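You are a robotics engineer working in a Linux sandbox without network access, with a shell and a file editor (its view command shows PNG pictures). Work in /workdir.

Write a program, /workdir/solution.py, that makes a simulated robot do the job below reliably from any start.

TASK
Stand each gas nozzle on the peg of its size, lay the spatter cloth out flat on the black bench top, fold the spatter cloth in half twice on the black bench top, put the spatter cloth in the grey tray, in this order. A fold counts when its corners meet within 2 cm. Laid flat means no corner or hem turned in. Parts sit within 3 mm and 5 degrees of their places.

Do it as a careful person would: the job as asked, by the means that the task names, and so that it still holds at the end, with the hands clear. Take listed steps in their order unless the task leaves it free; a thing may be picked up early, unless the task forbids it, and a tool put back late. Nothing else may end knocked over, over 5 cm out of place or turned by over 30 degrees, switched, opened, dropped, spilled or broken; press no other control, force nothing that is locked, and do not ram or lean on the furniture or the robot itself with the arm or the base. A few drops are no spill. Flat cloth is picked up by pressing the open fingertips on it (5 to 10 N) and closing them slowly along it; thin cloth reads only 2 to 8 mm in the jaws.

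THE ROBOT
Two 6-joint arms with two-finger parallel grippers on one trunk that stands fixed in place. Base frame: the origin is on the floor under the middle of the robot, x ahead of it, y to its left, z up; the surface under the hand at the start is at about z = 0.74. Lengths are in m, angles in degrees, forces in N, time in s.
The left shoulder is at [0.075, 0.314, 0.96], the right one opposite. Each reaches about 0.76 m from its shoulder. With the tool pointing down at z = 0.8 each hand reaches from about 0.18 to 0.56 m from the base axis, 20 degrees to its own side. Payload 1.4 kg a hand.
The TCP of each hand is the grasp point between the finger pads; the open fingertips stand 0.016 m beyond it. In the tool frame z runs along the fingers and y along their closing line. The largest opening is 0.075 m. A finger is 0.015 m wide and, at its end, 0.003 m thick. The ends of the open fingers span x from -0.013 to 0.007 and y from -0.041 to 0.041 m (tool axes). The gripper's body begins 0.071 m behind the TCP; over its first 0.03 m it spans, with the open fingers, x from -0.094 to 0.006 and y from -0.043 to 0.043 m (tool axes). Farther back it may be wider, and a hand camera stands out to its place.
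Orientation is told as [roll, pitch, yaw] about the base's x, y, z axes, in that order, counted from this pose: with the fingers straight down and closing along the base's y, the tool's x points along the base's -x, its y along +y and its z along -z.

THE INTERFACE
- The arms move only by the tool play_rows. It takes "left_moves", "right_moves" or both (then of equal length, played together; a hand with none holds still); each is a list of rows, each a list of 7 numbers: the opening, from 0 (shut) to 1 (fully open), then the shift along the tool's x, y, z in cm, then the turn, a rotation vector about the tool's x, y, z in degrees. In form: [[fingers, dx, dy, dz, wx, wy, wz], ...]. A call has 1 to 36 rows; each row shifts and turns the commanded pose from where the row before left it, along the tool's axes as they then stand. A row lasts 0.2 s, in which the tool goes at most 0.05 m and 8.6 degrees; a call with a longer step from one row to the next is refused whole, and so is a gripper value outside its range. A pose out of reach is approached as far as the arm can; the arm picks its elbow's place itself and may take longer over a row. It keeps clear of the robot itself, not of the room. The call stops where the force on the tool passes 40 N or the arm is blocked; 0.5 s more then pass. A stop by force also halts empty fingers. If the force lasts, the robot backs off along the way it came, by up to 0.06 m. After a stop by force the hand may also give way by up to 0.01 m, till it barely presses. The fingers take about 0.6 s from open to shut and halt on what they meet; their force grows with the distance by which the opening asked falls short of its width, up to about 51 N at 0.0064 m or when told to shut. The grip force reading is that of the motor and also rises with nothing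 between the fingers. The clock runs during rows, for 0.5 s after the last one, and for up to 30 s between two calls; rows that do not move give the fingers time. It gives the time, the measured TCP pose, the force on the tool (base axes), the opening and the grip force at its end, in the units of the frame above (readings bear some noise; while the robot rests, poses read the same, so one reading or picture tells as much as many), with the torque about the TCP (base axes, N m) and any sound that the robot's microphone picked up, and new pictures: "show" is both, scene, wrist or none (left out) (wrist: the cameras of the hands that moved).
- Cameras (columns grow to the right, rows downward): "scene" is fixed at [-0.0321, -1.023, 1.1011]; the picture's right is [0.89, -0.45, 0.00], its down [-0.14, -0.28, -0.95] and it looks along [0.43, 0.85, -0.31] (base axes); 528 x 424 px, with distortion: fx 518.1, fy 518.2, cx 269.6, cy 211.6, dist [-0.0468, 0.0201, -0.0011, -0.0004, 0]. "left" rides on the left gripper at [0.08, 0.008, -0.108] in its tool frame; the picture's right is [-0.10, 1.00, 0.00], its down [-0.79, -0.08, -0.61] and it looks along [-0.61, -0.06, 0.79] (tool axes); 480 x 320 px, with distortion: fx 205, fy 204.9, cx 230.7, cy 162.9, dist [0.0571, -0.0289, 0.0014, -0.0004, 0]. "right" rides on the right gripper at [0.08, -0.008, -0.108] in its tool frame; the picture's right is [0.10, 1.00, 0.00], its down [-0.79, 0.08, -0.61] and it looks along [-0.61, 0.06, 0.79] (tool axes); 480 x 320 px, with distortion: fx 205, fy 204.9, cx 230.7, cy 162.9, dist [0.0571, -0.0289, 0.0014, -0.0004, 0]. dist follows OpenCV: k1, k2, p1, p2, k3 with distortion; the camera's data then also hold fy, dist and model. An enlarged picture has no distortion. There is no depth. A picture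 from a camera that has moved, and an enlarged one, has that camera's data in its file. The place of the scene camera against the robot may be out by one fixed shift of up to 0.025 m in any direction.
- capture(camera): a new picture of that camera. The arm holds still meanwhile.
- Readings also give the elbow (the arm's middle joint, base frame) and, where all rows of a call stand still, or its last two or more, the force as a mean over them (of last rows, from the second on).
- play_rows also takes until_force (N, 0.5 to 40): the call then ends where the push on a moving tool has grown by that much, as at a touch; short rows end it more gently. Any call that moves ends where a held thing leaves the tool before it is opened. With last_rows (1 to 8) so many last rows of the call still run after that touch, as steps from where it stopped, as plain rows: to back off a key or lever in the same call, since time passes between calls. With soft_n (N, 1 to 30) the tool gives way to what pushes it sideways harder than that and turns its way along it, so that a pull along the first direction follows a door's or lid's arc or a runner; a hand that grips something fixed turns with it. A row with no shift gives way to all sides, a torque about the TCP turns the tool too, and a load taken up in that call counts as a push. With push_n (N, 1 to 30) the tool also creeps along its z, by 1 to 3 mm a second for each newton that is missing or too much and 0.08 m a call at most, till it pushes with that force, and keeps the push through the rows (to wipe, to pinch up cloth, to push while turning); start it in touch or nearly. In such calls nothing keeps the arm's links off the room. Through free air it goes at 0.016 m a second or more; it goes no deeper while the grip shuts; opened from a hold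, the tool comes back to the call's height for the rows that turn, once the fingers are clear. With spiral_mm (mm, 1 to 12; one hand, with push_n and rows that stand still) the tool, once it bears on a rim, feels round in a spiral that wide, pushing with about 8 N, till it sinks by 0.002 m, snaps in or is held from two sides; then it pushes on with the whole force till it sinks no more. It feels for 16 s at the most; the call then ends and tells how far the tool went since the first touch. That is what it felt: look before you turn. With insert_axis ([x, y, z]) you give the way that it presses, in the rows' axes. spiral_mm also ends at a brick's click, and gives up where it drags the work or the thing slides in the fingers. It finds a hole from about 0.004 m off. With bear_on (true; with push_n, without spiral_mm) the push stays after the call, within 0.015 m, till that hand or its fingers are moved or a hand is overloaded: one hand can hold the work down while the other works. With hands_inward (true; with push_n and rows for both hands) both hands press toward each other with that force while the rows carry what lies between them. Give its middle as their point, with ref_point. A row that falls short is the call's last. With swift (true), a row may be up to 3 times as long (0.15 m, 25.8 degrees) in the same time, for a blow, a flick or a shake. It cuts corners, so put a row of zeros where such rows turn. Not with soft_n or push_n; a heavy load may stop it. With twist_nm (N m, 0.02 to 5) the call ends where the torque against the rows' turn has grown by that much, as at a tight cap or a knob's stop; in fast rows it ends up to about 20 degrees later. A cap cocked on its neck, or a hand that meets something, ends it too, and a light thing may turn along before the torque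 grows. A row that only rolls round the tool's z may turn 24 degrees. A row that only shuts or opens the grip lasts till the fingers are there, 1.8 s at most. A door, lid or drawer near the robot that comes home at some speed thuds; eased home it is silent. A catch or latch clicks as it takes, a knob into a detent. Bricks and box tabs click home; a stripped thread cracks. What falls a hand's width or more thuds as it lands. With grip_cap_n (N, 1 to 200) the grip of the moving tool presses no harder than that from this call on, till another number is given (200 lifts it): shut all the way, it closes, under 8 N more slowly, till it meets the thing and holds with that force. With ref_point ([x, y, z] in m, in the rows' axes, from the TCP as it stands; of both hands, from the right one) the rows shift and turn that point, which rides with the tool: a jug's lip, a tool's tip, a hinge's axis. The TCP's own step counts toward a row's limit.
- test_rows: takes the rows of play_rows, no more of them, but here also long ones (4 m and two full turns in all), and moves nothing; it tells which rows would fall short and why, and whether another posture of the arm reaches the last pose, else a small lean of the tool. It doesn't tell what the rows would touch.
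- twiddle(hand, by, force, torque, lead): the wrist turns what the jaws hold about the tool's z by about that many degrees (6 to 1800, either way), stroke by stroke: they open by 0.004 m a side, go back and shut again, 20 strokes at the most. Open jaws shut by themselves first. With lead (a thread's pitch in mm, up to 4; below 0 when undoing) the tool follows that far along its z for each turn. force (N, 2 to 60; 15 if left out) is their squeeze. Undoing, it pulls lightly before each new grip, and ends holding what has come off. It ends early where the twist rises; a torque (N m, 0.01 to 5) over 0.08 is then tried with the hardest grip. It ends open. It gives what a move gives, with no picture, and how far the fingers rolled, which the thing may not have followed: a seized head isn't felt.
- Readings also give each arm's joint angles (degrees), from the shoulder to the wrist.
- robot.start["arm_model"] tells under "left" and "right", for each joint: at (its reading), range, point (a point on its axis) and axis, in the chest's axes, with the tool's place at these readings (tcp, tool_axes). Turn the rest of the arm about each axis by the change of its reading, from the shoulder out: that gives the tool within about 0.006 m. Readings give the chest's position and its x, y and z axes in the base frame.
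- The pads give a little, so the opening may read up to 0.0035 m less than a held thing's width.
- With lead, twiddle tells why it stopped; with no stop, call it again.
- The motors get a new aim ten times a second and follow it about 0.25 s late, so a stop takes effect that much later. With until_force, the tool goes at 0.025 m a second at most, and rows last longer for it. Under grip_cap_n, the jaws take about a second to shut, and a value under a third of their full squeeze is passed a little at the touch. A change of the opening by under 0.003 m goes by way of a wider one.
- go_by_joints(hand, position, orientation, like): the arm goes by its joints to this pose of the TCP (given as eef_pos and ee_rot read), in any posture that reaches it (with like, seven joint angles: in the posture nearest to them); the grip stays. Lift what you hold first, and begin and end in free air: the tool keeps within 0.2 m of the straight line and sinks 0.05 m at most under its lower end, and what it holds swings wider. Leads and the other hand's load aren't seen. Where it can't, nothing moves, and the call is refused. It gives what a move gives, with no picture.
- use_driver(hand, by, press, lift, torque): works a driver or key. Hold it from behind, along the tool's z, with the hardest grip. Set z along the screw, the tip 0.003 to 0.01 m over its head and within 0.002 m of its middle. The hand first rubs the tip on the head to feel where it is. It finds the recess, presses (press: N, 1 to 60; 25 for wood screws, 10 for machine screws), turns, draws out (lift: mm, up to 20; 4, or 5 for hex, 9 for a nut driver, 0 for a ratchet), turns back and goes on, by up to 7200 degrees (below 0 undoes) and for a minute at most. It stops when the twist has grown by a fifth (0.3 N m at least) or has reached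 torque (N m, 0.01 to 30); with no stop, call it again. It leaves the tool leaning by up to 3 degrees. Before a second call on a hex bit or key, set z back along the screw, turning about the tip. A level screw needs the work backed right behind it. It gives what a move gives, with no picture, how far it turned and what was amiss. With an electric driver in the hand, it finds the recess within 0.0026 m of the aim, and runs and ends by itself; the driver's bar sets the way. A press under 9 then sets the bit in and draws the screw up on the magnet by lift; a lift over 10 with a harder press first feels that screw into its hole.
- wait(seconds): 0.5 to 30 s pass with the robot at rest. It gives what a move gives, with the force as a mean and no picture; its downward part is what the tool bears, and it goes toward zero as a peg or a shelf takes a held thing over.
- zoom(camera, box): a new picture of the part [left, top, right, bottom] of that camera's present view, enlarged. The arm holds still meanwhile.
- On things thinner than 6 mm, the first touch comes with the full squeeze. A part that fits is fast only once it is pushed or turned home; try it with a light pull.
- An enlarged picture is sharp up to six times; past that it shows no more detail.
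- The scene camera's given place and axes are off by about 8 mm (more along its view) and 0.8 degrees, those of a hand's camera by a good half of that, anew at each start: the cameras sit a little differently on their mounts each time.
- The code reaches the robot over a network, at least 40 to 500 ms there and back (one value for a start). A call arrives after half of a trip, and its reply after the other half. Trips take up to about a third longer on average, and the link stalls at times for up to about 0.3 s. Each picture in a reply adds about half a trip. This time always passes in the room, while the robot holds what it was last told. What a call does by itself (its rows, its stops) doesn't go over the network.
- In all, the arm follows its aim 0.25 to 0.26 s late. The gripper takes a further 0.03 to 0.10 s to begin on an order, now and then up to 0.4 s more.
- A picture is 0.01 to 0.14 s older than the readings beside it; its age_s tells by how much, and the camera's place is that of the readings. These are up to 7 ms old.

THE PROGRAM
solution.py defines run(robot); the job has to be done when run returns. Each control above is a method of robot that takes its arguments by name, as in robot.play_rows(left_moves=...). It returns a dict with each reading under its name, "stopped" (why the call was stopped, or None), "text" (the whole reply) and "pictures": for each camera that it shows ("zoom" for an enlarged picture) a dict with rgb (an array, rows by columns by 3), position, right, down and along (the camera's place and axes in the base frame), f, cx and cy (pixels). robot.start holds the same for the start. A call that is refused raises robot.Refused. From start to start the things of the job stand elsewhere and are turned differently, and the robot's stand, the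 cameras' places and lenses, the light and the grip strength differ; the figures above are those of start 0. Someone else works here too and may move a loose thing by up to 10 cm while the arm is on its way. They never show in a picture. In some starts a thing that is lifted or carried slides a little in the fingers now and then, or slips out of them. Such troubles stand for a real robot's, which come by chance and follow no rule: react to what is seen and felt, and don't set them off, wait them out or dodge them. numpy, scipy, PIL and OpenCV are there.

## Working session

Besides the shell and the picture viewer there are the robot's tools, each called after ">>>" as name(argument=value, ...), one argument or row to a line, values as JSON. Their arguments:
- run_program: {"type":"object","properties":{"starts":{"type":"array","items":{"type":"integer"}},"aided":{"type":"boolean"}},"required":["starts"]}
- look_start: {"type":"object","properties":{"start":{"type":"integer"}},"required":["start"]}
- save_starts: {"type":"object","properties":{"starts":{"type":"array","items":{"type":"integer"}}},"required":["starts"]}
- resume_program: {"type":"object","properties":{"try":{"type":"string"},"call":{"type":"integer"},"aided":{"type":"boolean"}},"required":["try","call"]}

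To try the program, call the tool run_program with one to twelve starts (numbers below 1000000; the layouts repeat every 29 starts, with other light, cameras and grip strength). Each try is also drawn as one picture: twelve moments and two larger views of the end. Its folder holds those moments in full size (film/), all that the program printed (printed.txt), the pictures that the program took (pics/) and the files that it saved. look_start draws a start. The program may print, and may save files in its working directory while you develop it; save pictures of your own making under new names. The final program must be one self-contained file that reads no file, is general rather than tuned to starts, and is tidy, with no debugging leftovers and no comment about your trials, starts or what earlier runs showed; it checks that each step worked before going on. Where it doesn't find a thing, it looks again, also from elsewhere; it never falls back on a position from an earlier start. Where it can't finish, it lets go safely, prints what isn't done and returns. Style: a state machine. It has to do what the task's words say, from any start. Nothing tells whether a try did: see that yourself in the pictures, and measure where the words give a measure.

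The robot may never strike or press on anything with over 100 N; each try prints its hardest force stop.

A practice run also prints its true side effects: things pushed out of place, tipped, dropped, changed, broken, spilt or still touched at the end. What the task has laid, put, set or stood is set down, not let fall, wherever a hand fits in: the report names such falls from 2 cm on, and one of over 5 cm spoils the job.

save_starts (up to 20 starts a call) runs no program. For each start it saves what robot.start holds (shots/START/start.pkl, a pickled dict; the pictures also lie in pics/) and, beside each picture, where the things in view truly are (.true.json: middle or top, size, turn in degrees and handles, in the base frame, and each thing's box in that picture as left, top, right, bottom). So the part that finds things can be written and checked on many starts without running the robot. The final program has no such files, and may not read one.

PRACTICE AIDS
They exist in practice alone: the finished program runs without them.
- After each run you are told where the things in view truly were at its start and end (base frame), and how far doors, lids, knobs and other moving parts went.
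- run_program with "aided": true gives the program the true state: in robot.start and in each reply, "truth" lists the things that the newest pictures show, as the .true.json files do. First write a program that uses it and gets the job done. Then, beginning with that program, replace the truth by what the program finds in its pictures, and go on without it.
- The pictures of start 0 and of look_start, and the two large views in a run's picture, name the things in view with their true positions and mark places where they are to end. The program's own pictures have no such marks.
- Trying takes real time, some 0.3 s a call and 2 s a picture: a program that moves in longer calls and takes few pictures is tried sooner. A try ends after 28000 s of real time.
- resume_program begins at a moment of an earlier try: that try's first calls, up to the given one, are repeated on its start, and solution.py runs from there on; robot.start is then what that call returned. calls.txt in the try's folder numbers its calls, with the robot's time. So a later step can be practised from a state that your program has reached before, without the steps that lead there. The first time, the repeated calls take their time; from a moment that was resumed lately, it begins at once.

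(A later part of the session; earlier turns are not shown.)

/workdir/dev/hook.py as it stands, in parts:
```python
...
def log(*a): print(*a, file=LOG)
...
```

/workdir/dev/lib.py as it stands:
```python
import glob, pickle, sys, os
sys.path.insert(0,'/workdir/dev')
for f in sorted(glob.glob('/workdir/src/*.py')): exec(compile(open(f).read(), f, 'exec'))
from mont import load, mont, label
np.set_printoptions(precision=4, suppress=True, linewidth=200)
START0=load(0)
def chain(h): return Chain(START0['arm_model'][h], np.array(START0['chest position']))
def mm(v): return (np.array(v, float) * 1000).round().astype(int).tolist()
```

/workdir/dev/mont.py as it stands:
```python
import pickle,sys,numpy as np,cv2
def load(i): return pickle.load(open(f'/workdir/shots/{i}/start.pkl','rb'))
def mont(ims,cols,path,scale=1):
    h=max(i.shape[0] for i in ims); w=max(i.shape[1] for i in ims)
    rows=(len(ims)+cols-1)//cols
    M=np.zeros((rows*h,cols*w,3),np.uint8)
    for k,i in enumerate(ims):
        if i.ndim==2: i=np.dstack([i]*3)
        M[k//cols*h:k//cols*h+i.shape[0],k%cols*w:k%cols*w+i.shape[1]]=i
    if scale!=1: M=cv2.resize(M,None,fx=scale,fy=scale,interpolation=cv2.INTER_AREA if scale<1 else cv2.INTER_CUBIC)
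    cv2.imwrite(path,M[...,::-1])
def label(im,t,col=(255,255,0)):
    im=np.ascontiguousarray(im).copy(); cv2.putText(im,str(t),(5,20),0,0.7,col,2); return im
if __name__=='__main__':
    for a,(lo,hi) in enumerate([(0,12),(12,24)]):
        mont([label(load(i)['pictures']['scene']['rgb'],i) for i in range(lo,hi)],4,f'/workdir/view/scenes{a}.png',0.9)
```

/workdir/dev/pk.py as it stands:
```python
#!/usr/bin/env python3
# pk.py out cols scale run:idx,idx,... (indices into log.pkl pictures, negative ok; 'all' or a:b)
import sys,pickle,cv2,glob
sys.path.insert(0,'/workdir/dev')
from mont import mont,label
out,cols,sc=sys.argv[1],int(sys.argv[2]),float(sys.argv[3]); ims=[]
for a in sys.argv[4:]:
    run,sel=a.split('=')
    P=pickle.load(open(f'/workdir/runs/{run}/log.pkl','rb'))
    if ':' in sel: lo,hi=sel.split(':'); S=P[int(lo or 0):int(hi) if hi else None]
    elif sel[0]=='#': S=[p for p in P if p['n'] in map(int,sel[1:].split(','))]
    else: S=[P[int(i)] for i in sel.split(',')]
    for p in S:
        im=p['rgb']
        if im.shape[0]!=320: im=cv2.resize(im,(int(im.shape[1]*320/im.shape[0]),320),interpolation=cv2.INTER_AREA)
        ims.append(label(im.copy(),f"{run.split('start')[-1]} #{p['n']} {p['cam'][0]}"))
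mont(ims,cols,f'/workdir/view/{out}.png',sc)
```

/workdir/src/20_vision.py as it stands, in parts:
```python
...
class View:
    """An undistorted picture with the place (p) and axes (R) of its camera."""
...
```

View /workdir/runs/089_start54/film.png

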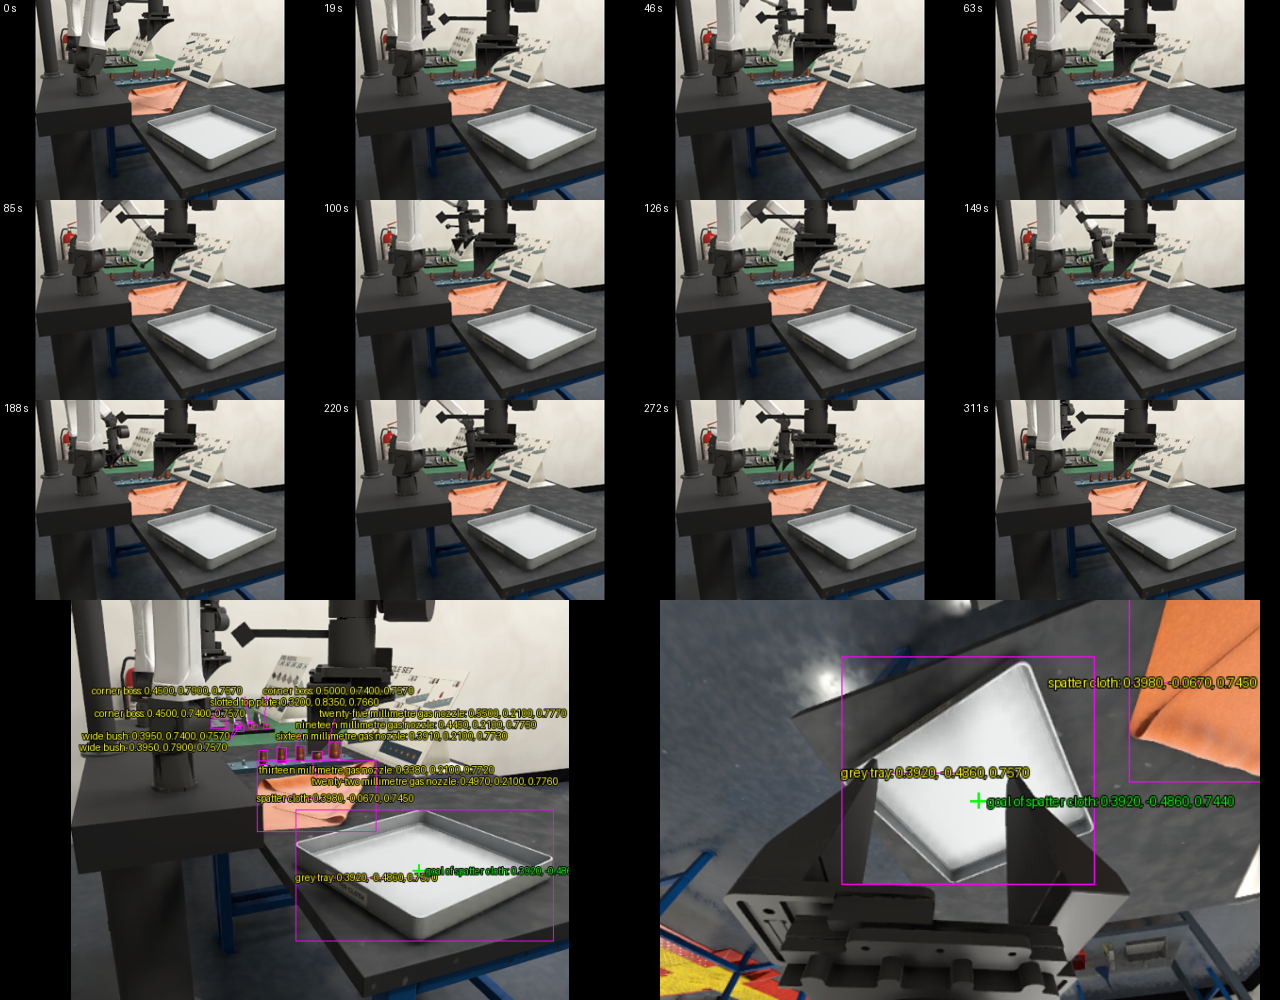

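```bash
cd /workdir; python - <<'P'
import pickle
P=pickle.load(open('runs/089_start54/log.pkl','rb'))
print([(p['n'],p['cam'][0],'z' if p['box'] else '') for p in P])
for p in (P[0],P[-1]):
    for t in p['truth'] or []:
        print({k:v for k,v in t.items() if k not in('box',)})
P
grep -n "FREE" runs/089_start54/log.txt | head -20; cat src/20_vision.py | sed -n '/^class Nozzle/,$p'
```

```text
[(1, 'l', ''), (2, 'r', ''), (5, 'l', ''), (7, 'l', ''), (9, 'l', ''), (11, 'l', ''), (13, 'l', ''), (16, 'r', ''), (18, 'r', ''), (20, 'r', ''), (22, 'r', ''), (25, 'l', ''), (26, 'l', 'z'), (27, 'l', 'z'), (28, 'l', 'z'), (29, 'l', 'z'), (30, 'l', 'z'), (31, 'l', 'z'), (33, 'l', 'z'), (34, 'l', 'z'), (35, 'l', 'z'), (38, 'l', ''), (39, 'l', 'z'), (40, 'l', 'z'), (41, 'l', 'z'), (42, 'l', 'z'), (44, 'l', ''), (45, 'l', 'z'), (46, 'l', 'z'), (47, 'l', 'z'), (48, 'l', 'z'), (49, 'l', 'z'), (51, 'l', 'z'), (53, 'l', 'z'), (54, 'l', 'z'), (55, 'l', 'z'), (65, 'l', ''), (66, 'l', 'z'), (98, 'l', 'z'), (101, 'l', ''), (103, 'l', ''), (104, 'l', 'z'), (105, 'l', 'z'), (106, 'l', 'z'), (108, 'l', ''), (109, 'l', 'z'), (110, 'l', 'z'), (111, 'l', 'z'), (112, 'l', 'z'), (114, 'l', 'z'), (116, 'l', 'z'), (126, 'l', ''), (127, 'l', 'z'), (161, 'l', 'z'), (163, 'l', 'z'), (165, 'l', 'z'), (174, 'l', ''), (175, 'l', 'z'), (199, 'l', 'z'), (201, 'l', 'z'), (203, 'l', 'z'), (213, 'l', ''), (214, 'l', 'z'), (249, 'l', 'z'), (251, 'l', 'z'), (252, 'l', 'z'), (253, 'l', 'z'), (256, 'l', ''), (257, 'l', 'z'), (258, 'l', 'z'), (259, 'l', 'z'), (260, 'l', 'z'), (261, 'l', 'z'), (262, 'l', 'z'), (263, 'l', 'z'), (265, 'l', ''), (266, 'l', 'z'), (267, 'l', 'z'), (268, 'l', 'z'), (269, 'l', 'z'), (270, 'l', 'z'), (271, 'l', 'z'), (272, 'l', 'z'), (273, 'l', 'z'), (274, 'l', 'z'), (275, 'l', 'z'), (276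, 'l', 'z'), (277, 'l', 'z'), (278, 'l', 'z'), (280, 'l', 'z'), (282, 'l', 'z'), (292, 'l', ''), (293, 'l', 'z'), (319, 'l', 'z'), (322, 'l', 'z'), (324, 'l', 'z'), (334, 'l', ''), (335, 'l', 'z'), (360, 'l', 'z')]
{'name': 'ten millimetre gas nozzle', 'centre': [0.417, 0.305, 0.756], 'size': [0.017, 0.017, 0.033], 'yaw': -178.0, 'tilt': 0, 'foot_top_z': [0.74, 0.773]}
{'name': 'thirteen millimetre gas nozzle', 'centre': [0.551, 0.41, 0.758], 'size': [0.02, 0.02, 0.036], 'yaw': -120.0, 'tilt': 0, 'foot_top_z': [0.74, 0.776]}
{'name': 'sixteen millimetre gas nozzle', 'centre': [0.506, 0.298, 0.759], 'size': [0.023, 0.023, 0.038], 'yaw': -151.0, 'tilt': 0, 'foot_top_z': [0.74, 0.778]}
{'name': 'nineteen millimetre gas nozzle', 'centre': [0.256, 0.343, 0.761], 'size': [0.026, 0.026, 0.041], 'yaw': -2.0, 'tilt': 0, 'foot_top_z': [0.74, 0.781]}
{'name': 'twenty-two millimetre gas nozzle', 'centre': [0.406, 0.379, 0.762], 'size': [0.029, 0.029, 0.044], 'yaw': -22.0, 'tilt': 0, 'foot_top_z': [0.74, 0.784]}
{'name': 'twenty-five millimetre gas nozzle', 'centre': [0.605, 0.328, 0.763], 'size': [0.032, 0.032, 0.046], 'yaw': -163.0, 'tilt': 0, 'foot_top_z': [0.74, 0.786]}
{'name': 'spatter cloth', 'centre': [0.398, -0.067, 0.745], 'corners': [[0.357, -0.269, 0.746], [0.622, 0.095, 0.765], [0.599, 0.1, 0.752], [0.208, -0.241, 0.741]], 'top_z': 0.768, 'own_corners': [[0.356, -0.086, 0.744], [0.208, -0.241, 0.741], [0.267, -0.121, 0.742], [0.622, 0.095, 0.765]], 'lies_open': 0.52}
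{'name': 'black bench top', 'top': [0.55, -0.08, 0.74], 'size': [1.18, 0.68], 'yaw': -90.0}
{'name': 'grey tray', 'top': [0.392, -0.486, 0.744], 'size': [0.254, 0.274], 'yaw': -76.0}
{'name': 'wide bush', 'centre': [0.395, 0.74, 0.757], 'size': [0.025, 0.025, 0.025], 'yaw': -90.0, 'tilt': 0, 'foot_top_z': [0.745, 0.77]}
{'name': 'corner boss', 'centre': [0.45, 0.74, 0.757], 'size': [0.02, 0.02, 0.025], 'yaw': -90.0, 'tilt': 0, 'foot_top_z': [0.745, 0.77]}
{'name': 'wide bush', 'centre': [0.395, 0.79, 0.757], 'size': [0.025, 0.025, 0.025], 'yaw': -90.0, 'tilt': 0, 'foot_top_z': [0.745, 0.77]}
{'name': 'slotted top plate', 'centre': [0.32, 0.835, 0.766], 'size': [0.17, 0.056, 0.005], 'yaw': -90.0, 'tilt': 0, 'foot_top_z': [0.764, 0.769]}
{'name': 'corner boss', 'centre': [0.5, 0.74, 0.757], 'size': [0.02, 0.02, 0.025], 'yaw': -90.0, 'tilt': 0, 'foot_top_z': [0.745, 0.77]}
{'name': 'corner boss', 'centre': [0.45, 0.79, 0.757], 'size': [0.02, 0.02, 0.025], 'yaw': -90.0, 'tilt': 0, 'foot_top_z': [0.745, 0.77]}
{'name': 'corner boss', 'centre': [0.5, 0.79, 0.757], 'size': [0.02, 0.02, 0.025], 'yaw': -90.0, 'tilt': 0, 'foot_top_z': [0.745, 0.77]}
{'name': 'ten millimetre gas nozzle', 'centre': [0.417, 0.305, 0.756], 'size': [0.017, 0.017, 0.033], 'yaw': -178.0, 'tilt': 0, 'foot_top_z': [0.74, 0.773]}
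{'name': 'thirteen millimetre gas nozzle', 'centre': [0.338, 0.21, 0.772], 'size': [0.02, 0.02, 0.036], 'yaw': -119.0, 'tilt': 0, 'foot_top_z': [0.754, 0.79]}
{'name': 'sixteen millimetre gas nozzle', 'centre': [0.391, 0.21, 0.773], 'size': [0.023, 0.023, 0.038], 'yaw': -146.0, 'tilt': 0, 'foot_top_z': [0.754, 0.792]}
{'name': 'nineteen millimetre gas nozzle', 'centre': [0.445, 0.21, 0.775], 'size': [0.026, 0.026, 0.041], 'yaw': 48.0, 'tilt': 0, 'foot_top_z': [0.754, 0.795]}
{'name': 'twenty-two millimetre gas nozzle', 'centre': [0.497, 0.21, 0.776], 'size': [0.029, 0.029, 0.044], 'yaw': -24.0, 'tilt': 0, 'foot_top_z': [0.754, 0.798]}
{'name': 'twenty-five millimetre gas nozzle', 'centre': [0.55, 0.21, 0.777], 'size': [0.032, 0.032, 0.046], 'yaw': -164.0, 'tilt': 0, 'foot_top_z': [0.754, 0.8]}
{'name': 'spatter cloth', 'centre': [0.398, -0.067, 0.745], 'corners': [[0.357, -0.269, 0.746], [0.622, 0.095, 0.765], [0.599, 0.1, 0.752], [0.208, -0.241, 0.741]], 'top_z': 0.768, 'own_corners': [[0.356, -0.086, 0.744], [0.208, -0.241, 0.741], [0.267, -0.121, 0.742], [0.622, 0.095, 0.765]], 'lies_open': 0.52}
{'name': 'black bench top', 'top': [0.55, -0.08, 0.74], 'size': [1.18, 0.68], 'yaw': -90.0}
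{'name': 'grey tray', 'top': [0.392, -0.486, 0.744], 'size': [0.254, 0.274], 'yaw': -76.0}
{'name': 'grey tray', 'centre': [0.392, -0.486, 0.757], 'size': [0.27, 0.29, 0.035], 'yaw': -76.0, 'tilt': 0, 'foot_top_z': [0.74, 0.775]}
{'name': 'nozzle leaflet', 'centre': [0.763, 0.199, 0.873], 'size': [0.42, 0.193, 0.265], 'yaw': -87.0, 'tilt': 0, 'foot_top_z': [0.74, 1.005]}
36:#35 FREE Traceback (most recent call last):
115:#98 FREE Traceback (most recent call last):
283:#253 FREE Traceback (most recent call last):
406:#360 FREE Traceback (most recent call last):
419:#360 FREE Traceback (most recent call last):
432:#360 FREE Traceback (most recent call last):
445:#360 FREE Traceback (most recent call last):
458:#360 FREE Traceback (most recent call last):
471:#360 FREE Traceback (most recent call last):
484:#360 FREE Traceback (most recent call last):
497:#360 FREE Traceback (most recent call last):
510:#360 FREE Traceback (most recent call last):
523:#360 FREE NoneType: None
class Nozzle:
    """A nozzle as fitted to a picture: the middle of its foot (p) and its axis."""

    def __init__(self, view, size, p, axis, sigma, reaches):
        body, bore = nozzle_rings(size)
        parts = [(body, view.warmth, 0.02, 2.5, nozzle_height(size) - 0.0035)]
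        if unit(view.p - p) @ axis > 0.25:
            parts.append((bore, -view.light, 0.06, 2.5, 1.0))
        axes = upright_to(axis)
        middle = UP * nozzle_height(size) / 2
        centre = p + axes @ middle

        def placing(x):
            R = turn(x[3:]) @ axes
            return view.R.T @ R, view.R.T @ (centre + x[:3] - R @ middle - view.p)

        fit = Fit(view, parts, placing, sigma, reaches)
        self.size, self.axis = size, turn(fit.x[3:]) @ axis
        self.centre = centre + fit.x[:3]
        self.p = self.centre - self.axis * middle[2]
        self.share, self.worth = fit.share, fit.hits * fit.share
        self.fits = fit.share > 0.55 and fit.hits > 25
        self.upright = self.axis[2] > 0.7


class Patch:
    """Something of a nozzle's colour in a picture: its convex outline and its place."""

    def __init__(self, view, pixels):
        self.hull = cv2.convexHull(pixels.astype(np.float32))
        self.place = view.on_plane(pixels.mean(0), BENCH + 0.015)[0]
        self.whole = bool(((pixels > 1) & (pixels < view.size - 2)).all())


def brown_patches(view):
    brown = (view.warmth > 0.12) & (view.redness > 0.06) & (view.hidden == 0)
    brown = cv2.morphologyEx(brown.astype(np.uint8), cv2.MORPH_OPEN, np.ones((3, 3)))
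    count, labels = cv2.connectedComponents(brown)
    patches = []
    for part in (labels == k for k in range(1, count)):
        patch = Patch(view, np.argwhere(part)[:, ::-1])
        area = part.sum() * (view.local(patch.place)[0, 2] / view.f) ** 2
        copper = np.median(view.light[part]) < 6.15 and np.median(view.redness[part] / view.warmth[part]) > 0.4
        if copper and length(patch.place - view.p) < 0.55 and 0.00006 < area < 0.0035:
            patches.append(patch)
    return patches


def middle_of_area(hull):
    moments = cv2.moments(hull)
    return np.array([moments['m10'], moments['m01']]) / max(moments['m00'], 1e-6)


def nozzle_reaches(view, place):
    reach = np.clip(0.007 * view.f / length(place - view.p), 4, 30)
    return reach, reach * 0.6, max(2.5, reach * 0.3), 2.5


def standing_nozzle(view, place, z, sizes=SIZES):
    """The best fit of an upright nozzle near this place."""
    sigma = [0.01, 0.01, 0.001, 0.005, 0.005, 0.005]
    return max((Nozzle(view, size, at(place, z), UP, sigma, nozzle_reaches(view, place))
                for size in sizes), key=lambda nozzle: nozzle.worth)


def likeness(view, patch, size, axis, z):
    """How well a nozzle with this axis covers the patch when it rests on the level z, and its foot."""
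    body = nozzle_rings(size)[0] @ upright_to(axis).T
    foot = view.on_plane(middle_of_area(patch.hull), z - body[:, 2].min())[0]
    for _ in range(2):
        hull = cv2.convexHull(view.pixels(body + foot).astype(np.float32))
        shift = middle_of_area(patch.hull) - middle_of_area(hull)
        foot = view.on_plane(view.pixels(foot) + shift, foot[2])[0]
    common = cv2.intersectConvexConvex(hull + shift.astype(np.float32), patch.hull)[0]
    return common / (cv2.contourArea(hull) + cv2.contourArea(patch.hull) - common), foot


def fallen_nozzle(view, patch, z, leaning=False):
    """The best fit of a nozzle that lies on its foot's side or on its cone, or leans on something."""
    options = []
    for size, yaw in itertools.product(SIZES, range(0, 360, 15)):
        cone = (0.52 * nozzle_radius(size) - 0.0006) / (0.61 * nozzle_height(size))
        for slope in (0.0, -cone) + (0.5, 1.3) * leaning:
            axis = unit(at(direction(yaw), slope))
            options.append((*likeness(view, patch, size, axis, z), size, axis))
    options.sort(key=lambda option: -option[0])
    reaches = np.maximum(np.array(nozzle_reaches(view, patch.place)) / 2, 2.5)
    loose = 0.15 if leaning else 0.04
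    return max((Nozzle(view, size, foot, axis, [0.004, 0.004, 0.002, loose, loose, 0.15], reaches)
                for _, foot, size, axis in options[:14]), key=lambda nozzle: nozzle.worth)
```

```bash
cd /workdir; python dev/pk.py a 5 0.55 '089_start54=#251,252,253,256,257,258,259,260,261,262,263,265,266,267,268,269,270,271,272,273,274,275,276,277,278'; sed -n 283,310p runs/089_start54/log.txt | cut -c1-200; grep -n -i "stop" runs/089_start54/log.txt | cut -c1-250
```

```text
#253 FREE Traceback (most recent call last):
  File "solution.py", line 2580, in run
    state = state()
  File "solution.py", line 2616, in move_nozzle
    self.nozzles.move_one()
    ~~~~~~~~~~~~~~~~~~~~~^^
  File "solution.py", line 1820, in move_one
    self.seat(nozzle, take_R, put_R)
    ~~~~~~~~~^^^^^^^^^^^^^^^^^^^^^^^
  File "solution.py", line 1784, in seat
    foot, axis = self.take(nozzle, lambda seen: (upright_grasp(size, seen.p, take_R), take_R), 0.008)
                 ~~~~~~~~~^^^^^^^^^^^^^^^^^^^^^^^^^^^^^^^^^^^^^^^^^^^^^^^^^^^^^^^^^^^^^^^^^^^^^^^^^^^
  File "solution.py", line 1662, in take
    raise Trouble(f'the {size} mm nozzle is not as it was seen before')
<run_path>.Trouble: the 16 mm nozzle is not as it was seen before

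#254 t=224.2 play_rows {'left_moves': 10} | l [0.5199, 0.2859, 0.8641] [-6.6, 0.8, -65.8] F[3.8, -0.3, 0.8] w0.0395 0.0 {'left hand out of reach, approached as far as the arm can': 'row 1 (row 1: join
#255 t=226.6 play_rows {'left_moves': 9} | l [0.3297, 0.354, 0.9187] [-3.8, 8.1, -3.2] F[1.8, 0.3, -0.4] w0.075 0.0
#256 t=226.6 capture {'camera': 'left'}
#257 t=226.6 zoom {'camera': 'left', 'box': [154, 152, 250, 216]}
#258 t=226.6 zoom {'camera': 'left', 'box': [158, 195, 254, 259]}
#259 t=226.6 zoom {'camera': 'left', 'box': [155, 193, 257, 261]}
#260 t=226.6 zoom {'camera': 'left', 'box': [158, 195, 254, 259]}
#261 t=226.6 zoom {'camera': 'left', 'box': [221, 208, 317, 272]}
#262 t=226.6 zoom {'camera': 'left', 'box': [221, 208, 317, 272]}
#263 t=226.6 zoom {'camera': 'left', 'box': [221, 208, 317, 272]}
#264 t=230.0 play_rows {'left_moves': 9} | l [0.4684, 0.3711, 0.9331] [-3.2, 0.6, 56.6] F[-3.7, -0.5, -1.1] w0.075 0.1
#265 t=230.0 capture {'camera': 'left'}
403:#358 t=306.7 play_rows {'left_moves': 3} | l [0.3299, 0.2136, 0.7649] [-0.5, -11.8, -1.6] F[-1.4, -0.2, 1.0] w0.0315 0.1 {'stopped': 'stopped in row 1 (left hand): the force on the tool passed its limit at 40 N (the readings are from after the st
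404:#359 t=308.3 play_rows {'left_moves': 5} | l [0.3288, 0.2143, 0.8249] [0.3, -11.2, -1.7] F[-1.0, 0.7, -1.0] w0.0315 0.1 {'stops so far': '1, the hardest at 40 N'}
525:#361 t=311.4 play_rows {'left_moves': 9} | l [0.217, 0.4705, 0.9641] [-3.1, 5.5, 22.0] F[0.0, -1.3, -1.2] w0.0745 0.0 {'stops so far': '1, the hardest at 40 N'}
```

View /workdir/view/a.png

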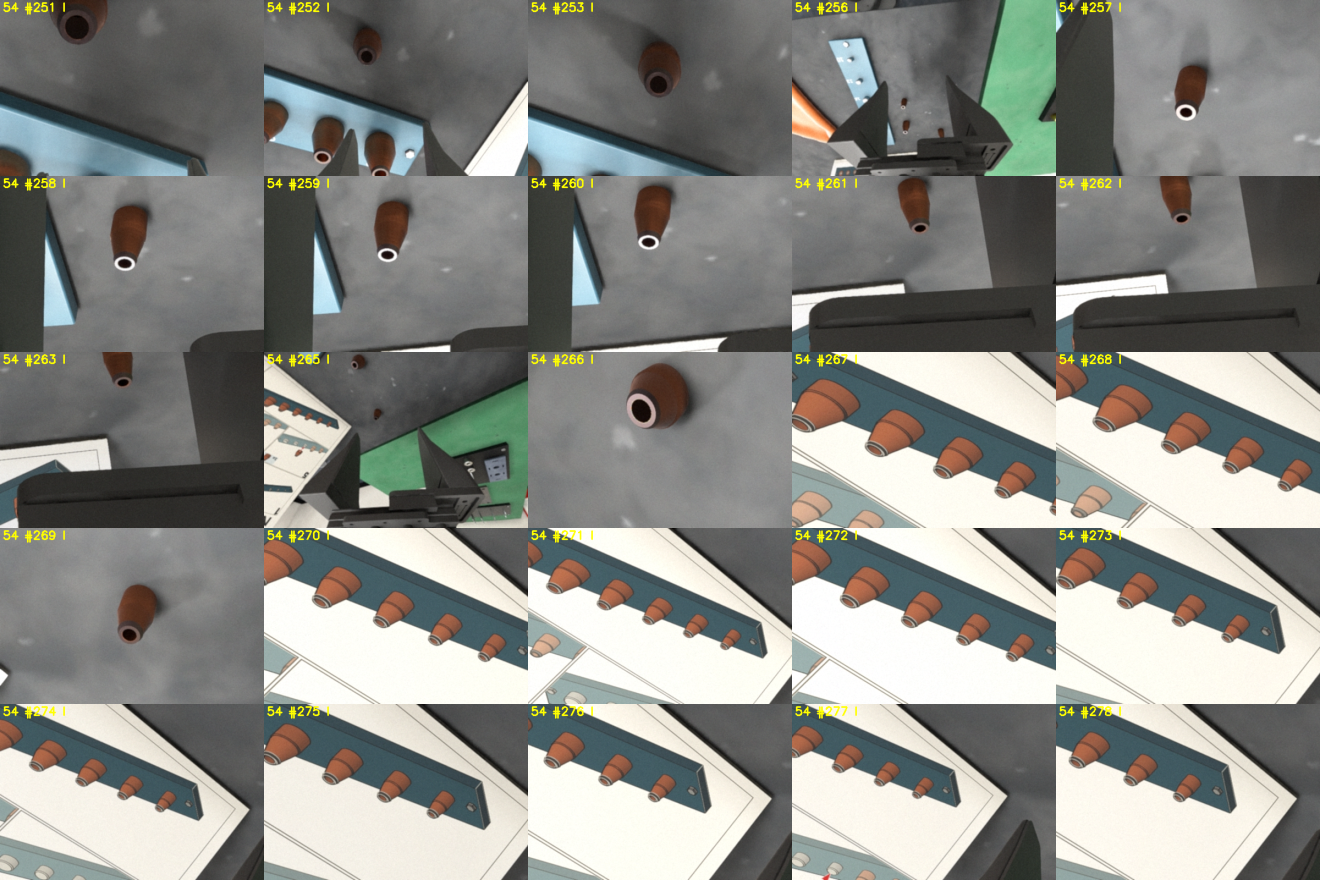

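```bash
cd /workdir; cat src/20_vision.py | sed -n '1,/^class Fit/p' | head -150; sed -n '/^class Room/,/^class [A-Z]/p' src/*.py | head -120; python - <<'P'
import pickle,numpy as np
P=pickle.load(open('runs/089_start54/log.pkl','rb'))
for p in P:
    if 258<=p['n']<=263: print(p['n'],p['box'],np.round(p['position'],4),np.round(p['along'],4),p['f'],p['cx'],p['cy'])
P
```

```text
# ---------------------------------------------------------------- pictures

class View:
    """An undistorted picture with the place (p) and axes (R) of its camera."""

    def __init__(self, picture, usual_cast=1.0):
        self.f = float(picture['f'])
        self.centre = np.array([picture['cx'], picture['cy']], float)
        self.p = np.array(picture['position'], float)
        axes = np.array([picture['right'], picture['down'], picture['along']]).T
        self.R = Rotation.from_matrix(axes).as_matrix()
        self.rgb = np.ascontiguousarray(picture['rgb'])
        self.size = np.array(self.rgb.shape[1::-1])
        if 'dist' in picture:
            ideal = np.array([[self.f, 0, self.centre[0]], [0, self.f, self.centre[1]], [0, 0, 1]])
            real = ideal.copy()
            real[1, 1] = picture.get('fy', self.f)
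            maps = cv2.initUndistortRectifyMap(real, np.array(picture['dist'], float), None, ideal,
                                               tuple(self.size), cv2.CV_32FC1)
            self.rgb = cv2.remap(self.rgb, *maps, cv2.INTER_CUBIC, borderMode=cv2.BORDER_REPLICATE)
        red, green, blue = cv2.split(cv2.GaussianBlur(self.rgb.astype(np.float32), (0, 0), 0.8))
        warmth = (red - blue) / (red + blue + 20)
        self.light = np.log(red + green + blue + 30)
        grey = (np.abs(warmth) < 0.2) & (self.light < 6.1)
        self.cast = min(np.median(warmth[grey]) if grey.sum() > 2000 else 0.0, usual_cast + 0.02)
        self.warmth = warmth - self.cast
        self.glare = (red > 225) & (blue < red - 28) & (blue > 0.35 * red) & (self.warmth > 0.1)
        self.redness = (red - green) / (red + green + 20)
        self.hidden = np.zeros(self.light.shape, np.uint8)

    def local(self, points):
        return (np.atleast_2d(points) - self.p) @ self.R

    def flatten(self, local):
        return self.f * local[:, :2] / np.maximum(local[:, 2:], 1e-3) + self.centre

    def pixels(self, points):
        return self.flatten(self.local(points))

    def on_plane(self, pixels, z):
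        pixels = np.atleast_2d(pixels)
        rays = np.c_[(pixels - self.centre) / self.f, np.ones(len(pixels))] @ self.R.T
        return self.p + rays * (z - self.p[2]) / np.minimum(rays[:, 2:], -1e-3)

    def shows(self, points, margin=2):
        pixels = self.pixels(points)
        inside = ((pixels >= margin) & (pixels < self.size - 1 - margin)).all(1)
        cells = pixels[inside].round().astype(int)
        inside[inside] = self.hidden[cells[:, 1], cells[:, 0]] == 0
        return inside

    def hide(self, body):
        """Marks what a convex body covers."""
        ahead = body[self.local(body)[:, 2] > 0.005]
        if len(ahead) > 2:
            pixels = np.clip(self.pixels(ahead), -20000, 20000).round().astype(np.int32)
            cv2.fillConvexPoly(self.hidden, cv2.convexHull(pixels), 1)

    def pale(self):
        """How much lighter than the bench top each pixel is, and which ones have no colour."""
        plain = (np.abs(self.warmth) < 0.07) & (self.hidden == 0)
        bench = np.percentile(self.light[plain], 35) if plain.any() else np.inf
        return self.light - bench, plain

    def from_above(self, image, grid, z):
        """The image on a level plane, and where on that plane it is really seen."""
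        points = grid.points(z)
        pixels = self.pixels(points).astype(np.float32).reshape(*grid.shape, 2)
        return (cv2.remap(image, pixels, None, cv2.INTER_LINEAR),
                self.shows(points).reshape(grid.shape))


class Grid:
    """A map of the bench: rows run along x, columns along y."""

    def __init__(self, low, high, step):
        self.low, self.step = np.array(low[:2], float), step
        self.shape = tuple(np.ceil((np.array(high[:2]) - self.low) / step).astype(int))

    def points(self, z):
        cells = np.indices(self.shape).reshape(2, -1).T
        return np.c_[self.place(cells), np.full(len(cells), z)]

    def place(self, cells):
        return self.low + np.asarray(cells) * self.step

    def cell(self, places):
        return (np.asarray(places)[..., :2] - self.low) / self.step


def best_box(view, votes, grid, z, size, yaws):
    """Match, place and yaw of the level rectangle with the most votes inside and least around."""
    votes, seen = view.from_above(votes.astype(np.float32), grid, z)
    reach = int((length(size[:2]) / 2 + 0.03) / grid.step)
    offsets = np.stack(np.mgrid[-reach:reach + 1, -reach:reach + 1], -1) * grid.step
    matches = []
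    for yaw in yaws:
        beyond = np.maximum(np.abs(offsets @ direction(yaw)) - size[0] / 2,
                            np.abs(offsets @ across(direction(yaw))) - size[1] / 2)
        inside, rim = beyond < 0, (beyond >= 0) & (beyond < 0.02)
        kernel = (inside / inside.sum() - rim / rim.sum()).astype(np.float32)
        match = cv2.filter2D(votes * seen, -1, kernel, borderType=cv2.BORDER_CONSTANT)
        matches.append((match.max(), grid.place(np.unravel_index(match.argmax(), grid.shape)), yaw))
    return max(matches, key=lambda found: found[0])


def outline(view, vertices, R, t, gap):
    """Points along the outline of a convex body, with their outward normals in the picture."""
    local = vertices @ R.T + t
    ahead = local[:, 2] > 0.03
    if ahead.sum() < 3:
        return np.zeros((0, 3)), np.zeros((0, 2))
    vertices, local = vertices[ahead], local[ahead]
    pixels = view.flatten(local)
    first = cv2.convexHull(pixels.astype(np.float32), returnPoints=False).ravel()
    second = np.roll(first, -1)
    sides = pixels[second] - pixels[first]
    lengths = np.linalg.norm(sides, axis=1) + 1e-9
    ends = np.r_[0, np.cumsum(lengths)]
    along = np.arange(0, ends[-1], gap)
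    side = np.searchsorted(ends, along, 'right') - 1
    share = (along - ends[side]) / lengths[side]
    near, far = local[first[side], 2], local[second[side], 2]
    share = (share * near / (share * near + (1 - share) * far))[:, None]
    points = vertices[first[side]] * (1 - share) + vertices[second[side]] * share
    return points, sides[side][:, ::-1] * [1, -1] / lengths[side, None]


def seek_edges(image, pixels, normals, reach, least):
    """The steepest fall of the image along each normal, and whether it is a real edge."""
    steps = np.arange(-reach - 1, reach + 1.01, 0.5)
    line = pixels[:, None] + steps[None, :, None] * normals[:, None]
    values = map_coordinates(image, [line[..., 1], line[..., 0]], order=1, mode='nearest')
    fall = -2 * np.gradient(values, axis=1)
    best = np.argmax(fall[:, 2:-2] * (1 - 0.3 * (steps[2:-2] / reach) ** 2), axis=1) + 2
    before, peak, after = (fall[np.arange(len(best)), best + k] for k in (-1, 0, 1))
    fine = np.clip((before - after) / (2 * (before - 2 * peak + after) - 1e-9), -1, 1)
    return pixels + (steps[best] + fine / 2)[:, None] * normals, peak > least


def robust_steps(misfit, x, sigma, scale):
    """Gauss-Newton steps with a prior at zero; also gives the information in the data."""
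    for _ in range(2):
        errors = misfit(x)
        slopes = np.array([(misfit(x + 1e-5 * e) - errors) / 1e-5 for e in np.eye(len(x))])
        weighted = slopes / (scale ** 2 + errors ** 2) / 8
        information = weighted @ slopes.T
        x = x - np.linalg.solve(information + np.diag(sigma ** -2.0),
class Room:
    """A map of what stands in the way on the bench: pale things, the tray and the strip."""

    GRID = Grid((0.05, -0.85), (1.0, 0.95), 0.005)

    def __init__(self, strip):
        self.strip, self.tray = strip, None
        self.pale, self.bare = np.zeros((2, *self.GRID.shape), bool)

    def add(self, view):
        lightness, plain = view.pale()
        lightness, seen = view.from_above(lightness, self.GRID, BENCH)
        plain = seen & (view.from_above(plain.astype(np.uint8), self.GRID, BENCH)[0] > 0)
        pale = (plain & (lightness > 0.5)).astype(np.uint8)
        things = np.zeros_like(pale)
        for contour in cv2.findContours(pale, cv2.RETR_EXTERNAL, cv2.CHAIN_APPROX_SIMPLE)[0]:
            if cv2.contourArea(contour) * self.GRID.step ** 2 > 0.003:
                cv2.fillConvexPoly(things, cv2.convexHull(contour), 1)
        self.pale |= things > 0
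        self.bare |= plain & (things == 0) & (np.abs(lightness) < 0.3)

    def clearances(self, low_things=True):
        """A function that gives the distance of points from the things; negative inside."""
        taken = (self.pale & ~self.bare).astype(np.uint8)
        taken = cv2.morphologyEx(taken, cv2.MORPH_OPEN, np.ones((3, 3)))
        taken = cv2.morphologyEx(taken, cv2.MORPH_CLOSE, np.ones((15, 15)))
        boxes = [rectangle(self.strip.p, np.degrees(self.strip.pose[2]), *PLATE[:2])]
        boxes += [self.tray.corners] if self.tray else []
        for box in boxes if low_things else []:
            cv2.fillConvexPoly(taken, self.GRID.cell(box)[:, ::-1].round().astype(np.int32), 1)
        distances = np.minimum(cv2.distanceTransform(1 - taken, cv2.DIST_L2, 5), 100)
        distances -= cv2.distanceTransform(taken, cv2.DIST_L2, 5)
        return lambda points: self.GRID.step * map_coordinates(
            distances, self.GRID.cell(points).T, order=1, mode='nearest')


class Tray:
258 [158, 195, 254, 259] [0.2655 0.3726 1.036 ] [ 0.4773 -0.1394 -0.8676] 1032.2 362.7 -159.0
259 [155, 193, 257, 261] [0.2654 0.3726 1.036 ] [ 0.4772 -0.1394 -0.8676] 971.0 355.4 -139.9
260 [158, 195, 254, 259] [0.2654 0.3726 1.0359] [ 0.4772 -0.1394 -0.8677] 1032.2 362.7 -159.0
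261 [221, 208, 317, 272] [0.2655 0.3726 1.0359] [ 0.4776 -0.1393 -0.8674] 1035.0 48.9 -223.9
262 [221, 208, 317, 272] [0.2655 0.3726 1.0359] [ 0.4778 -0.1393 -0.8674] 1035.0 48.9 -223.9
263 [221, 208, 317, 272] [0.2654 0.3726 1.0358] [ 0.4777 -0.1393 -0.8674] 1035.0 48.9 -223.9
```

```bash
cd /workdir; python - <<'P'
import pickle,numpy as np
P={p['n']:p for p in pickle.load(open('runs/089_start54/log.pkl','rb'))}
for a,b in ((258,260),(261,262),(262,263)):
    print(a,b,np.abs(P[a]['rgb'].astype(int)-P[b]['rgb']).mean())
P
python dev/pk.py a 3 0.8 '089_start54=#258,259,260,261,262,263'
```

```text
258 260 15.30873046875
261 262 10.710436197916666
262 263 22.75531684027778
```

View /workdir/view/a.png

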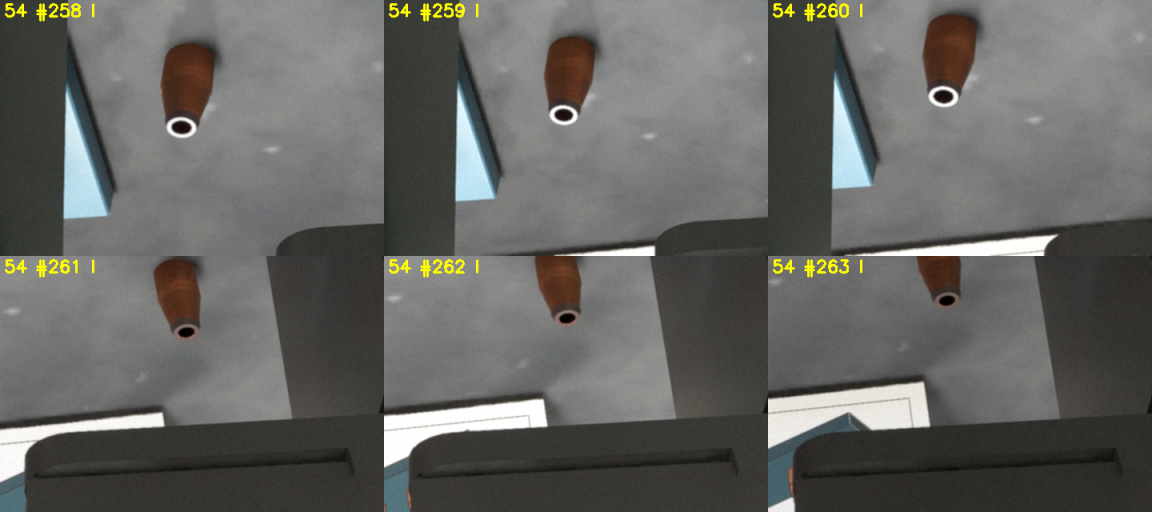

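```bash
cd /workdir; cat > /tmp/drift.py <<'P'
exec(open('/workdir/dev/lib.py').read())
import glob
from multiprocessing import Pool
def one(d):
    P=pickle.load(open(d+'/log.pkl','rb')); out=[]
    for a,b in zip(P,P[1:]):
        if b['n']!=a['n']+1 or a['cam']!=b['cam'] or b['box'] is None: continue
        A,B=View(a),View(b)
        H=np.array([[A.f,0,A.centre[0]],[0,A.f,A.centre[1]],[0,0,1]])@A.R.T@B.R@np.linalg.inv(np.array([[B.f,0,B.centre[0]],[0,B.f,B.centre[1]],[0,0,1]]))
        w=cv2.warpPerspective(A.warmth,H,tuple(B.size),flags=cv2.WARP_INVERSE_MAP|cv2.INTER_LINEAR,borderMode=cv2.BORDER_REPLICATE)
        x=np.clip(B.warmth,0.05,.4); w=np.clip(w,.05,.4)
        t=x[60:-60,60:-60]
        if t.std()<.02: continue
        m=cv2.matchTemplate(w,t,cv2.TM_CCOEFF_NORMED); i=np.unravel_index(m.argmax(),m.shape)
        if m.max()<.8: continue
        s=np.degrees((np.array(i)-60)/B.f)
        st=b['state']
        out.append((d[-2:],b['n'],*np.round(s,2),st[b['cam']+'_ee_rot'],st[b['cam']+'_joint angles'],round(b['state']['time_s'],1)))
    return out
R=sum(Pool(6).map(one,sorted(glob.glob('/workdir/runs/089_*'))),[])
s=np.array([np.hypot(r[2],r[3]) for r in R]); print(len(R),np.percentile(s,[50,75,90,95,99]))
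for r in R:
    if np.hypot(r[2],r[3])>.4: print(r[0],r[1],float(r[2]),float(r[3]),r[4],r[5])
P
time python /tmp/drift.py
```

```text
169 [0.099  0.2025 0.2611 0.3111 1.3848]
54 34 -1.92 6.05 [-1.6, -20.2, -2.1] [-3.2, 66.8, 0.0, 34.3, 58.9, 86.6, -4.9]
54 39 1.05 0.11 [-3.7, 7.5, -3.3] [-10.4, 19.5, 0.0, 97.1, 71.6, 88.2, -13.7]
54 40 1.67 0.28 [-3.7, 7.5, -3.3] [-10.4, 19.5, 0.0, 97.1, 71.6, 88.2, -13.7]
54 41 0.78 0.11 [-3.7, 7.5, -3.3] [-10.4, 19.5, 0.0, 97.1, 71.6, 88.2, -13.7]
54 253 -0.52 -0.61 [-8.0, 1.5, -65.5] [5.6, 63.8, 0.0, 39.8, 84.1, 87.2, -60.0]
54 257 0.95 0.06 [-3.8, 8.1, -3.2] [-10.3, 19.6, 0.0, 97.6, 71.5, 88.2, -13.4]
54 259 0.94 0.18 [-3.8, 8.1, -3.2] [-10.3, 19.6, 0.0, 97.6, 71.5, 88.2, -13.4]
54 260 1.22 0.22 [-3.8, 8.1, -3.2] [-10.3, 19.6, 0.0, 97.6, 71.5, 88.2, -13.4]
real	0m3.169s
user	0m3.921s
sys	0m0.830s
```

```bash
cd /workdir; for k in 29 31 35 37 41 47 49 52; do echo "== $k"; grep -E "^#[0-9]+ (f1|f2|q|tray) |pinched M|carried M|  q M|put_in_tray" runs/089_start$k/log.txt | grep -v "File\|self\." | cut -c1-120; done
```

```text
== 29
#426 f1 [-8,9][-1,12] s[180,438,179,446]b13 turn_l 2.6/2.6
#469 f2 max 22 0-1 [-10, -3] 3-2 [-4, -4] 0-3 [-17, -2] 1-2 [-11, -3] 0.26 22
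#469 f2 y-3 M22 [-10,-3,6][7,-1,5][11,4,3] 2.6/6.7
#516 q sides [14, 12, 6, 4] c0 [545, 57, 5] 0.27 20
#534 q sides [13, 12, 6, 5] c0 [397, -17, 6] 0.27 22
#534 q M17 [11,-4,6][16,-2,4][12,2,3] s[196,215,172,218]b8 put_in
   pinched M17 [9,-2,6][16,-1,4][12,2,3]
   carried M22 [-12,2,8][9,-4,9][9,4,7]
   carried M22 [-12,2,8][9,-4,9][8,4,7]
#562 tray sides [12, 9, 8, 22] c0 [353, -361, 8] 0.28 32
#562 tray M22 [-11,1,8][11,-5,9][9,3,7] out90 done5 9.6
== 31
#523 f1 [21,4][-6,8] s[170,438,186,453]b10 turn_l 2.4/2.4
#573 f2 max 32 0-1 [-1, 3] 3-2 [-10, -27] 0-3 [0, 27] 1-2 [-9, -3] 0.26 44
#573 f2 y-12 M32 [-2,3,15][4,-24,20][8,5,6] 3.2/4.2
#619 q sides [19, 9, 40, 24] c0 [575, -89, 13] 0.26 32
#637 q sides [12, 9, 40, 33] c0 [422, -23, 12] 0.26 31
#637 q M40 [5,0,12][14,-32,15][5,6,6] s[163,209,171,202]b25 put_in
   pinched M39 [3,2,12][14,-31,16][4,5,6]
   carried M39 [-1,2,17][21,-27,20][3,7,9]
   carried M38 [-1,2,17][21,-27,20][4,6,10]
#665 tray sides [12, 8, 39, 37] c0 [311, -334, 17] 0.27 39
#665 tray M39 [-1,2,17][21,-28,20][4,6,9] out93 done5 10.9
== 35
#690 f1 [-6,8][-5,6] s[181,435,169,441]b8 turn_l 2.3/2.3
#734 f2 max 55 0-1 [-39, -2] 3-2 [-1, -1] 0-3 [-44, -6] 1-2 [-6, -5] 0.27 35
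#734 f2 y-6 M55 [-39,-6,33][5,4,9][5,6,3] 2.9/5.0
#781 q sides [19, 10, 7, 17] c0 [547, 72, 13] 0.26 24
#799 q sides [18, 10, 6, 15] c0 [354, 25, 12] 0.26 24
#799 q M18 [12,-8,12][14,5,5][8,6,3] s[189,217,182,219]b7 put_in
   pinched M15 [10,-6,11][14,5,4][8,6,3]
   carried M18 [-6,1,20][7,2,12][6,5,7]
   carried M18 [-6,1,20][7,2,12][6,6,7]
#827 tray sides [16, 9, 6, 16] c0 [365, -284, 20] 0.28 29
#827 tray M18 [-6,1,20][7,2,11][6,6,7] out106 done5 11.9
== 37
#401 f1 [-11,5][-3,10] s[183,434,174,447]b10 turn_l 2.2/2.2
#449 f2 max 148 0-1 [-110, -85] 3-2 [-14, 5] 0-3 [-105, -93] 1-2 [-9, -3] 0.27 44
#449 f2 y-4 M148 [-103,-93,6][-6,8,25][9,4,3] 2.6/4.4
#495 q sides [9, 11, 10, 11] c0 [521, 87, 10] 0.28 20
#513 q sides [13, 10, 10, 11] c0 [372, 61, 13] 0.27 20
#513 q M17 [-4,4,13][5,9,10][10,3,3] s[191,212,185,215]b13 put_in
   pinched M20 [-8,7,10][5,8,10][11,2,3]
#579 q sides [16, 13, 9, 9] c0 [379, 84, 7] 0.27 31
#579 q M17 [0,15,7][9,13,8][12,5,4] s[181,219,189,213]b14 put_in 3.3
   pinched M21 [-6,16,8][8,12,9][12,5,4]
#638 q sides [19, 15, 9, 13] c0 [378, 82, 9] 0.27 31
#638 q M20 [-4,17,9][9,15,8][13,7,4] s[185,217,186,216]b9 put_in 3.3
   pinched M21 [-5,17,9][7,13,9][13,6,4]
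== 41
#479 f1 [15,15][-1,5] s[171,438,176,462]b5 turn_l 2.2/2.2
#527 f2 max 20 0-1 [-2, -13] 3-2 [5, -18] 0-3 [-12, 4] 1-2 [-5, -1] 0.26 36
#527 f2 y-7 M20 [0,-13,13][12,-16,4][5,2,5] 2.7/4.0
#573 q sides [22, 8, 20, 12] c0 [551, -35, 3] 0.27 25
#592 q sides [22, 8, 20, 12] c0 [458, -76, 4] 0.26 25
#592 q M24 [14,-17,4][2,-16,4][4,4,7] s[180,199,194,198]b22 put_in
   pinched M23 [12,-17,5][2,-16,4][4,4,7]
   carried M21 [8,-17,9][0,-17,8][5,3,9]
   carried M21 [8,-16,9][0,-17,8][5,3,9]
#620 tray sides [18, 6, 20, 7] c0 [467, -396, 10] 0.27 29
#620 tray M20 [7,-16,10][0,-17,8][4,3,9] out101 done5 13.5
== 47
#418 f1 [-6,8][-6,8] s[179,439,174,445]b11 turn_l 2.2/2.2
#466 f2 max 66 0-1 [-52, -6] 3-2 [-3, -2] 0-3 [-58, -8] 1-2 [-9, -4] 0.28 28
#466 f2 y-7 M66 [-51,-13,26][6,3,7][8,5,3] 2.5/4.7
#512 q sides [20, 10, 5, 20] c0 [541, -55, 8] 0.27 23
#530 q sides [18, 10, 5, 18] c0 [329, -55, 8] 0.27 23
#530 q M23 [5,-16,8][6,2,5][8,6,3] s[194,228,175,223]b11 put_in
   pinched M20 [-4,-7,8][6,2,5][8,7,3]
#594 q sides [11, 11, 5, 7] c0 [323, -44, 11] 0.27 26
#594 q M11 [5,0,11][7,2,5][8,7,3] s[177,223,174,220]b19 put_in 3.4
   pinched M11 [2,2,10][7,2,5][8,7,3]
   carried M21 [-15,8,15][-1,4,12][5,9,7]
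   carried M21 [-14,8,15][-1,5,11][6,8,7]
#617 tray sides [19, 10, 9, 13] c0 [377, -383, 15] 0.28 28
#617 tray M21 [-14,8,15][-1,5,12][6,8,7] out94 done5 11.8
== 49
#500 f1 [-9,11][-6,10] s[169,440,174,456]b13 turn_l 2.7/2.7
#546 f2 max 22 0-1 [-3, -1] 3-2 [-4, 1] 0-3 [-10, -7] 1-2 [-11, -5] 0.28 26
#546 f2 y-4 M22 [-3,-1,19][7,6,4][11,6,3] 3.4/4.5
#594 q sides [14, 13, 4, 10] c0 [532, 53, 13] 0.27 21
#612 q sides [14, 12, 4, 10] c0 [353, -20, 13] 0.28 21
#612 q M14 [2,6,13][7,8,4][11,6,3] s[197,216,177,220]b20 put_in
   pinched M14 [1,8,12][8,8,4][11,6,3]
#676 q sides [16, 13, 2, 11] c0 [344, -21, 10] 0.27 25
#676 q M16 [3,13,10][10,8,4][11,6,4] s[189,220,175,210]b15 put_in 5.6
   pinched M18 [-1,15,11][10,8,4][12,6,4]
#734 q sides [14, 16, 5, 8] c0 [343, -12, 8] 0.27 29
#734 q M17 [6,11,8][13,11,5][14,6,4] s[183,215,190,217]b9 put_in 6.6
   pinched M18 [6,11,8][13,12,5][14,7,4]
   carried M28 [-6,15,13][3,14,9][19,4,6]
   carried M29 [-6,16,13][3,14,9][19,4,6]
#757 tray sides [19, 19, 19, 10] c0 [332, -355, 13] 0.28 32
#757 tray M29 [-6,16,13][3,14,9][19,4,6] out97 done5 11.8
== 52
#425 f1 [-6,9][-9,8] s[173,440,177,452]b8 turn_l 2.1/2.4
#471 f2 max 26 0-1 [-3, 6] 3-2 [2, 3] 0-3 [-15, -5] 1-2 [-10, -8] 0.27 25
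#471 f2 y-6 M26 [-4,6,25][11,12,4][9,9,3] 2.7/4.5
#517 q sides [18, 13, 6, 2] c0 [551, 92, 5] 0.27 23
#535 q sides [16, 13, 5, 2] c0 [371, 80, 6] 0.27 22
#535 q M17 [13,9,6][13,11,5][9,9,2] s[193,215,188,213]b9 put_in
   pinched M18 [10,10,6][14,11,5][9,9,2]
   carried M25 [-10,17,12][13,10,9][8,9,6]
   carried M24 [-10,17,12][12,10,9][8,9,6]
#563 tray sides [21, 12, 6, 25] c0 [409, -247, 12] 0.28 28
#563 tray M25 [-10,17,12][13,10,9][8,9,6] out100 done5 10.8
```

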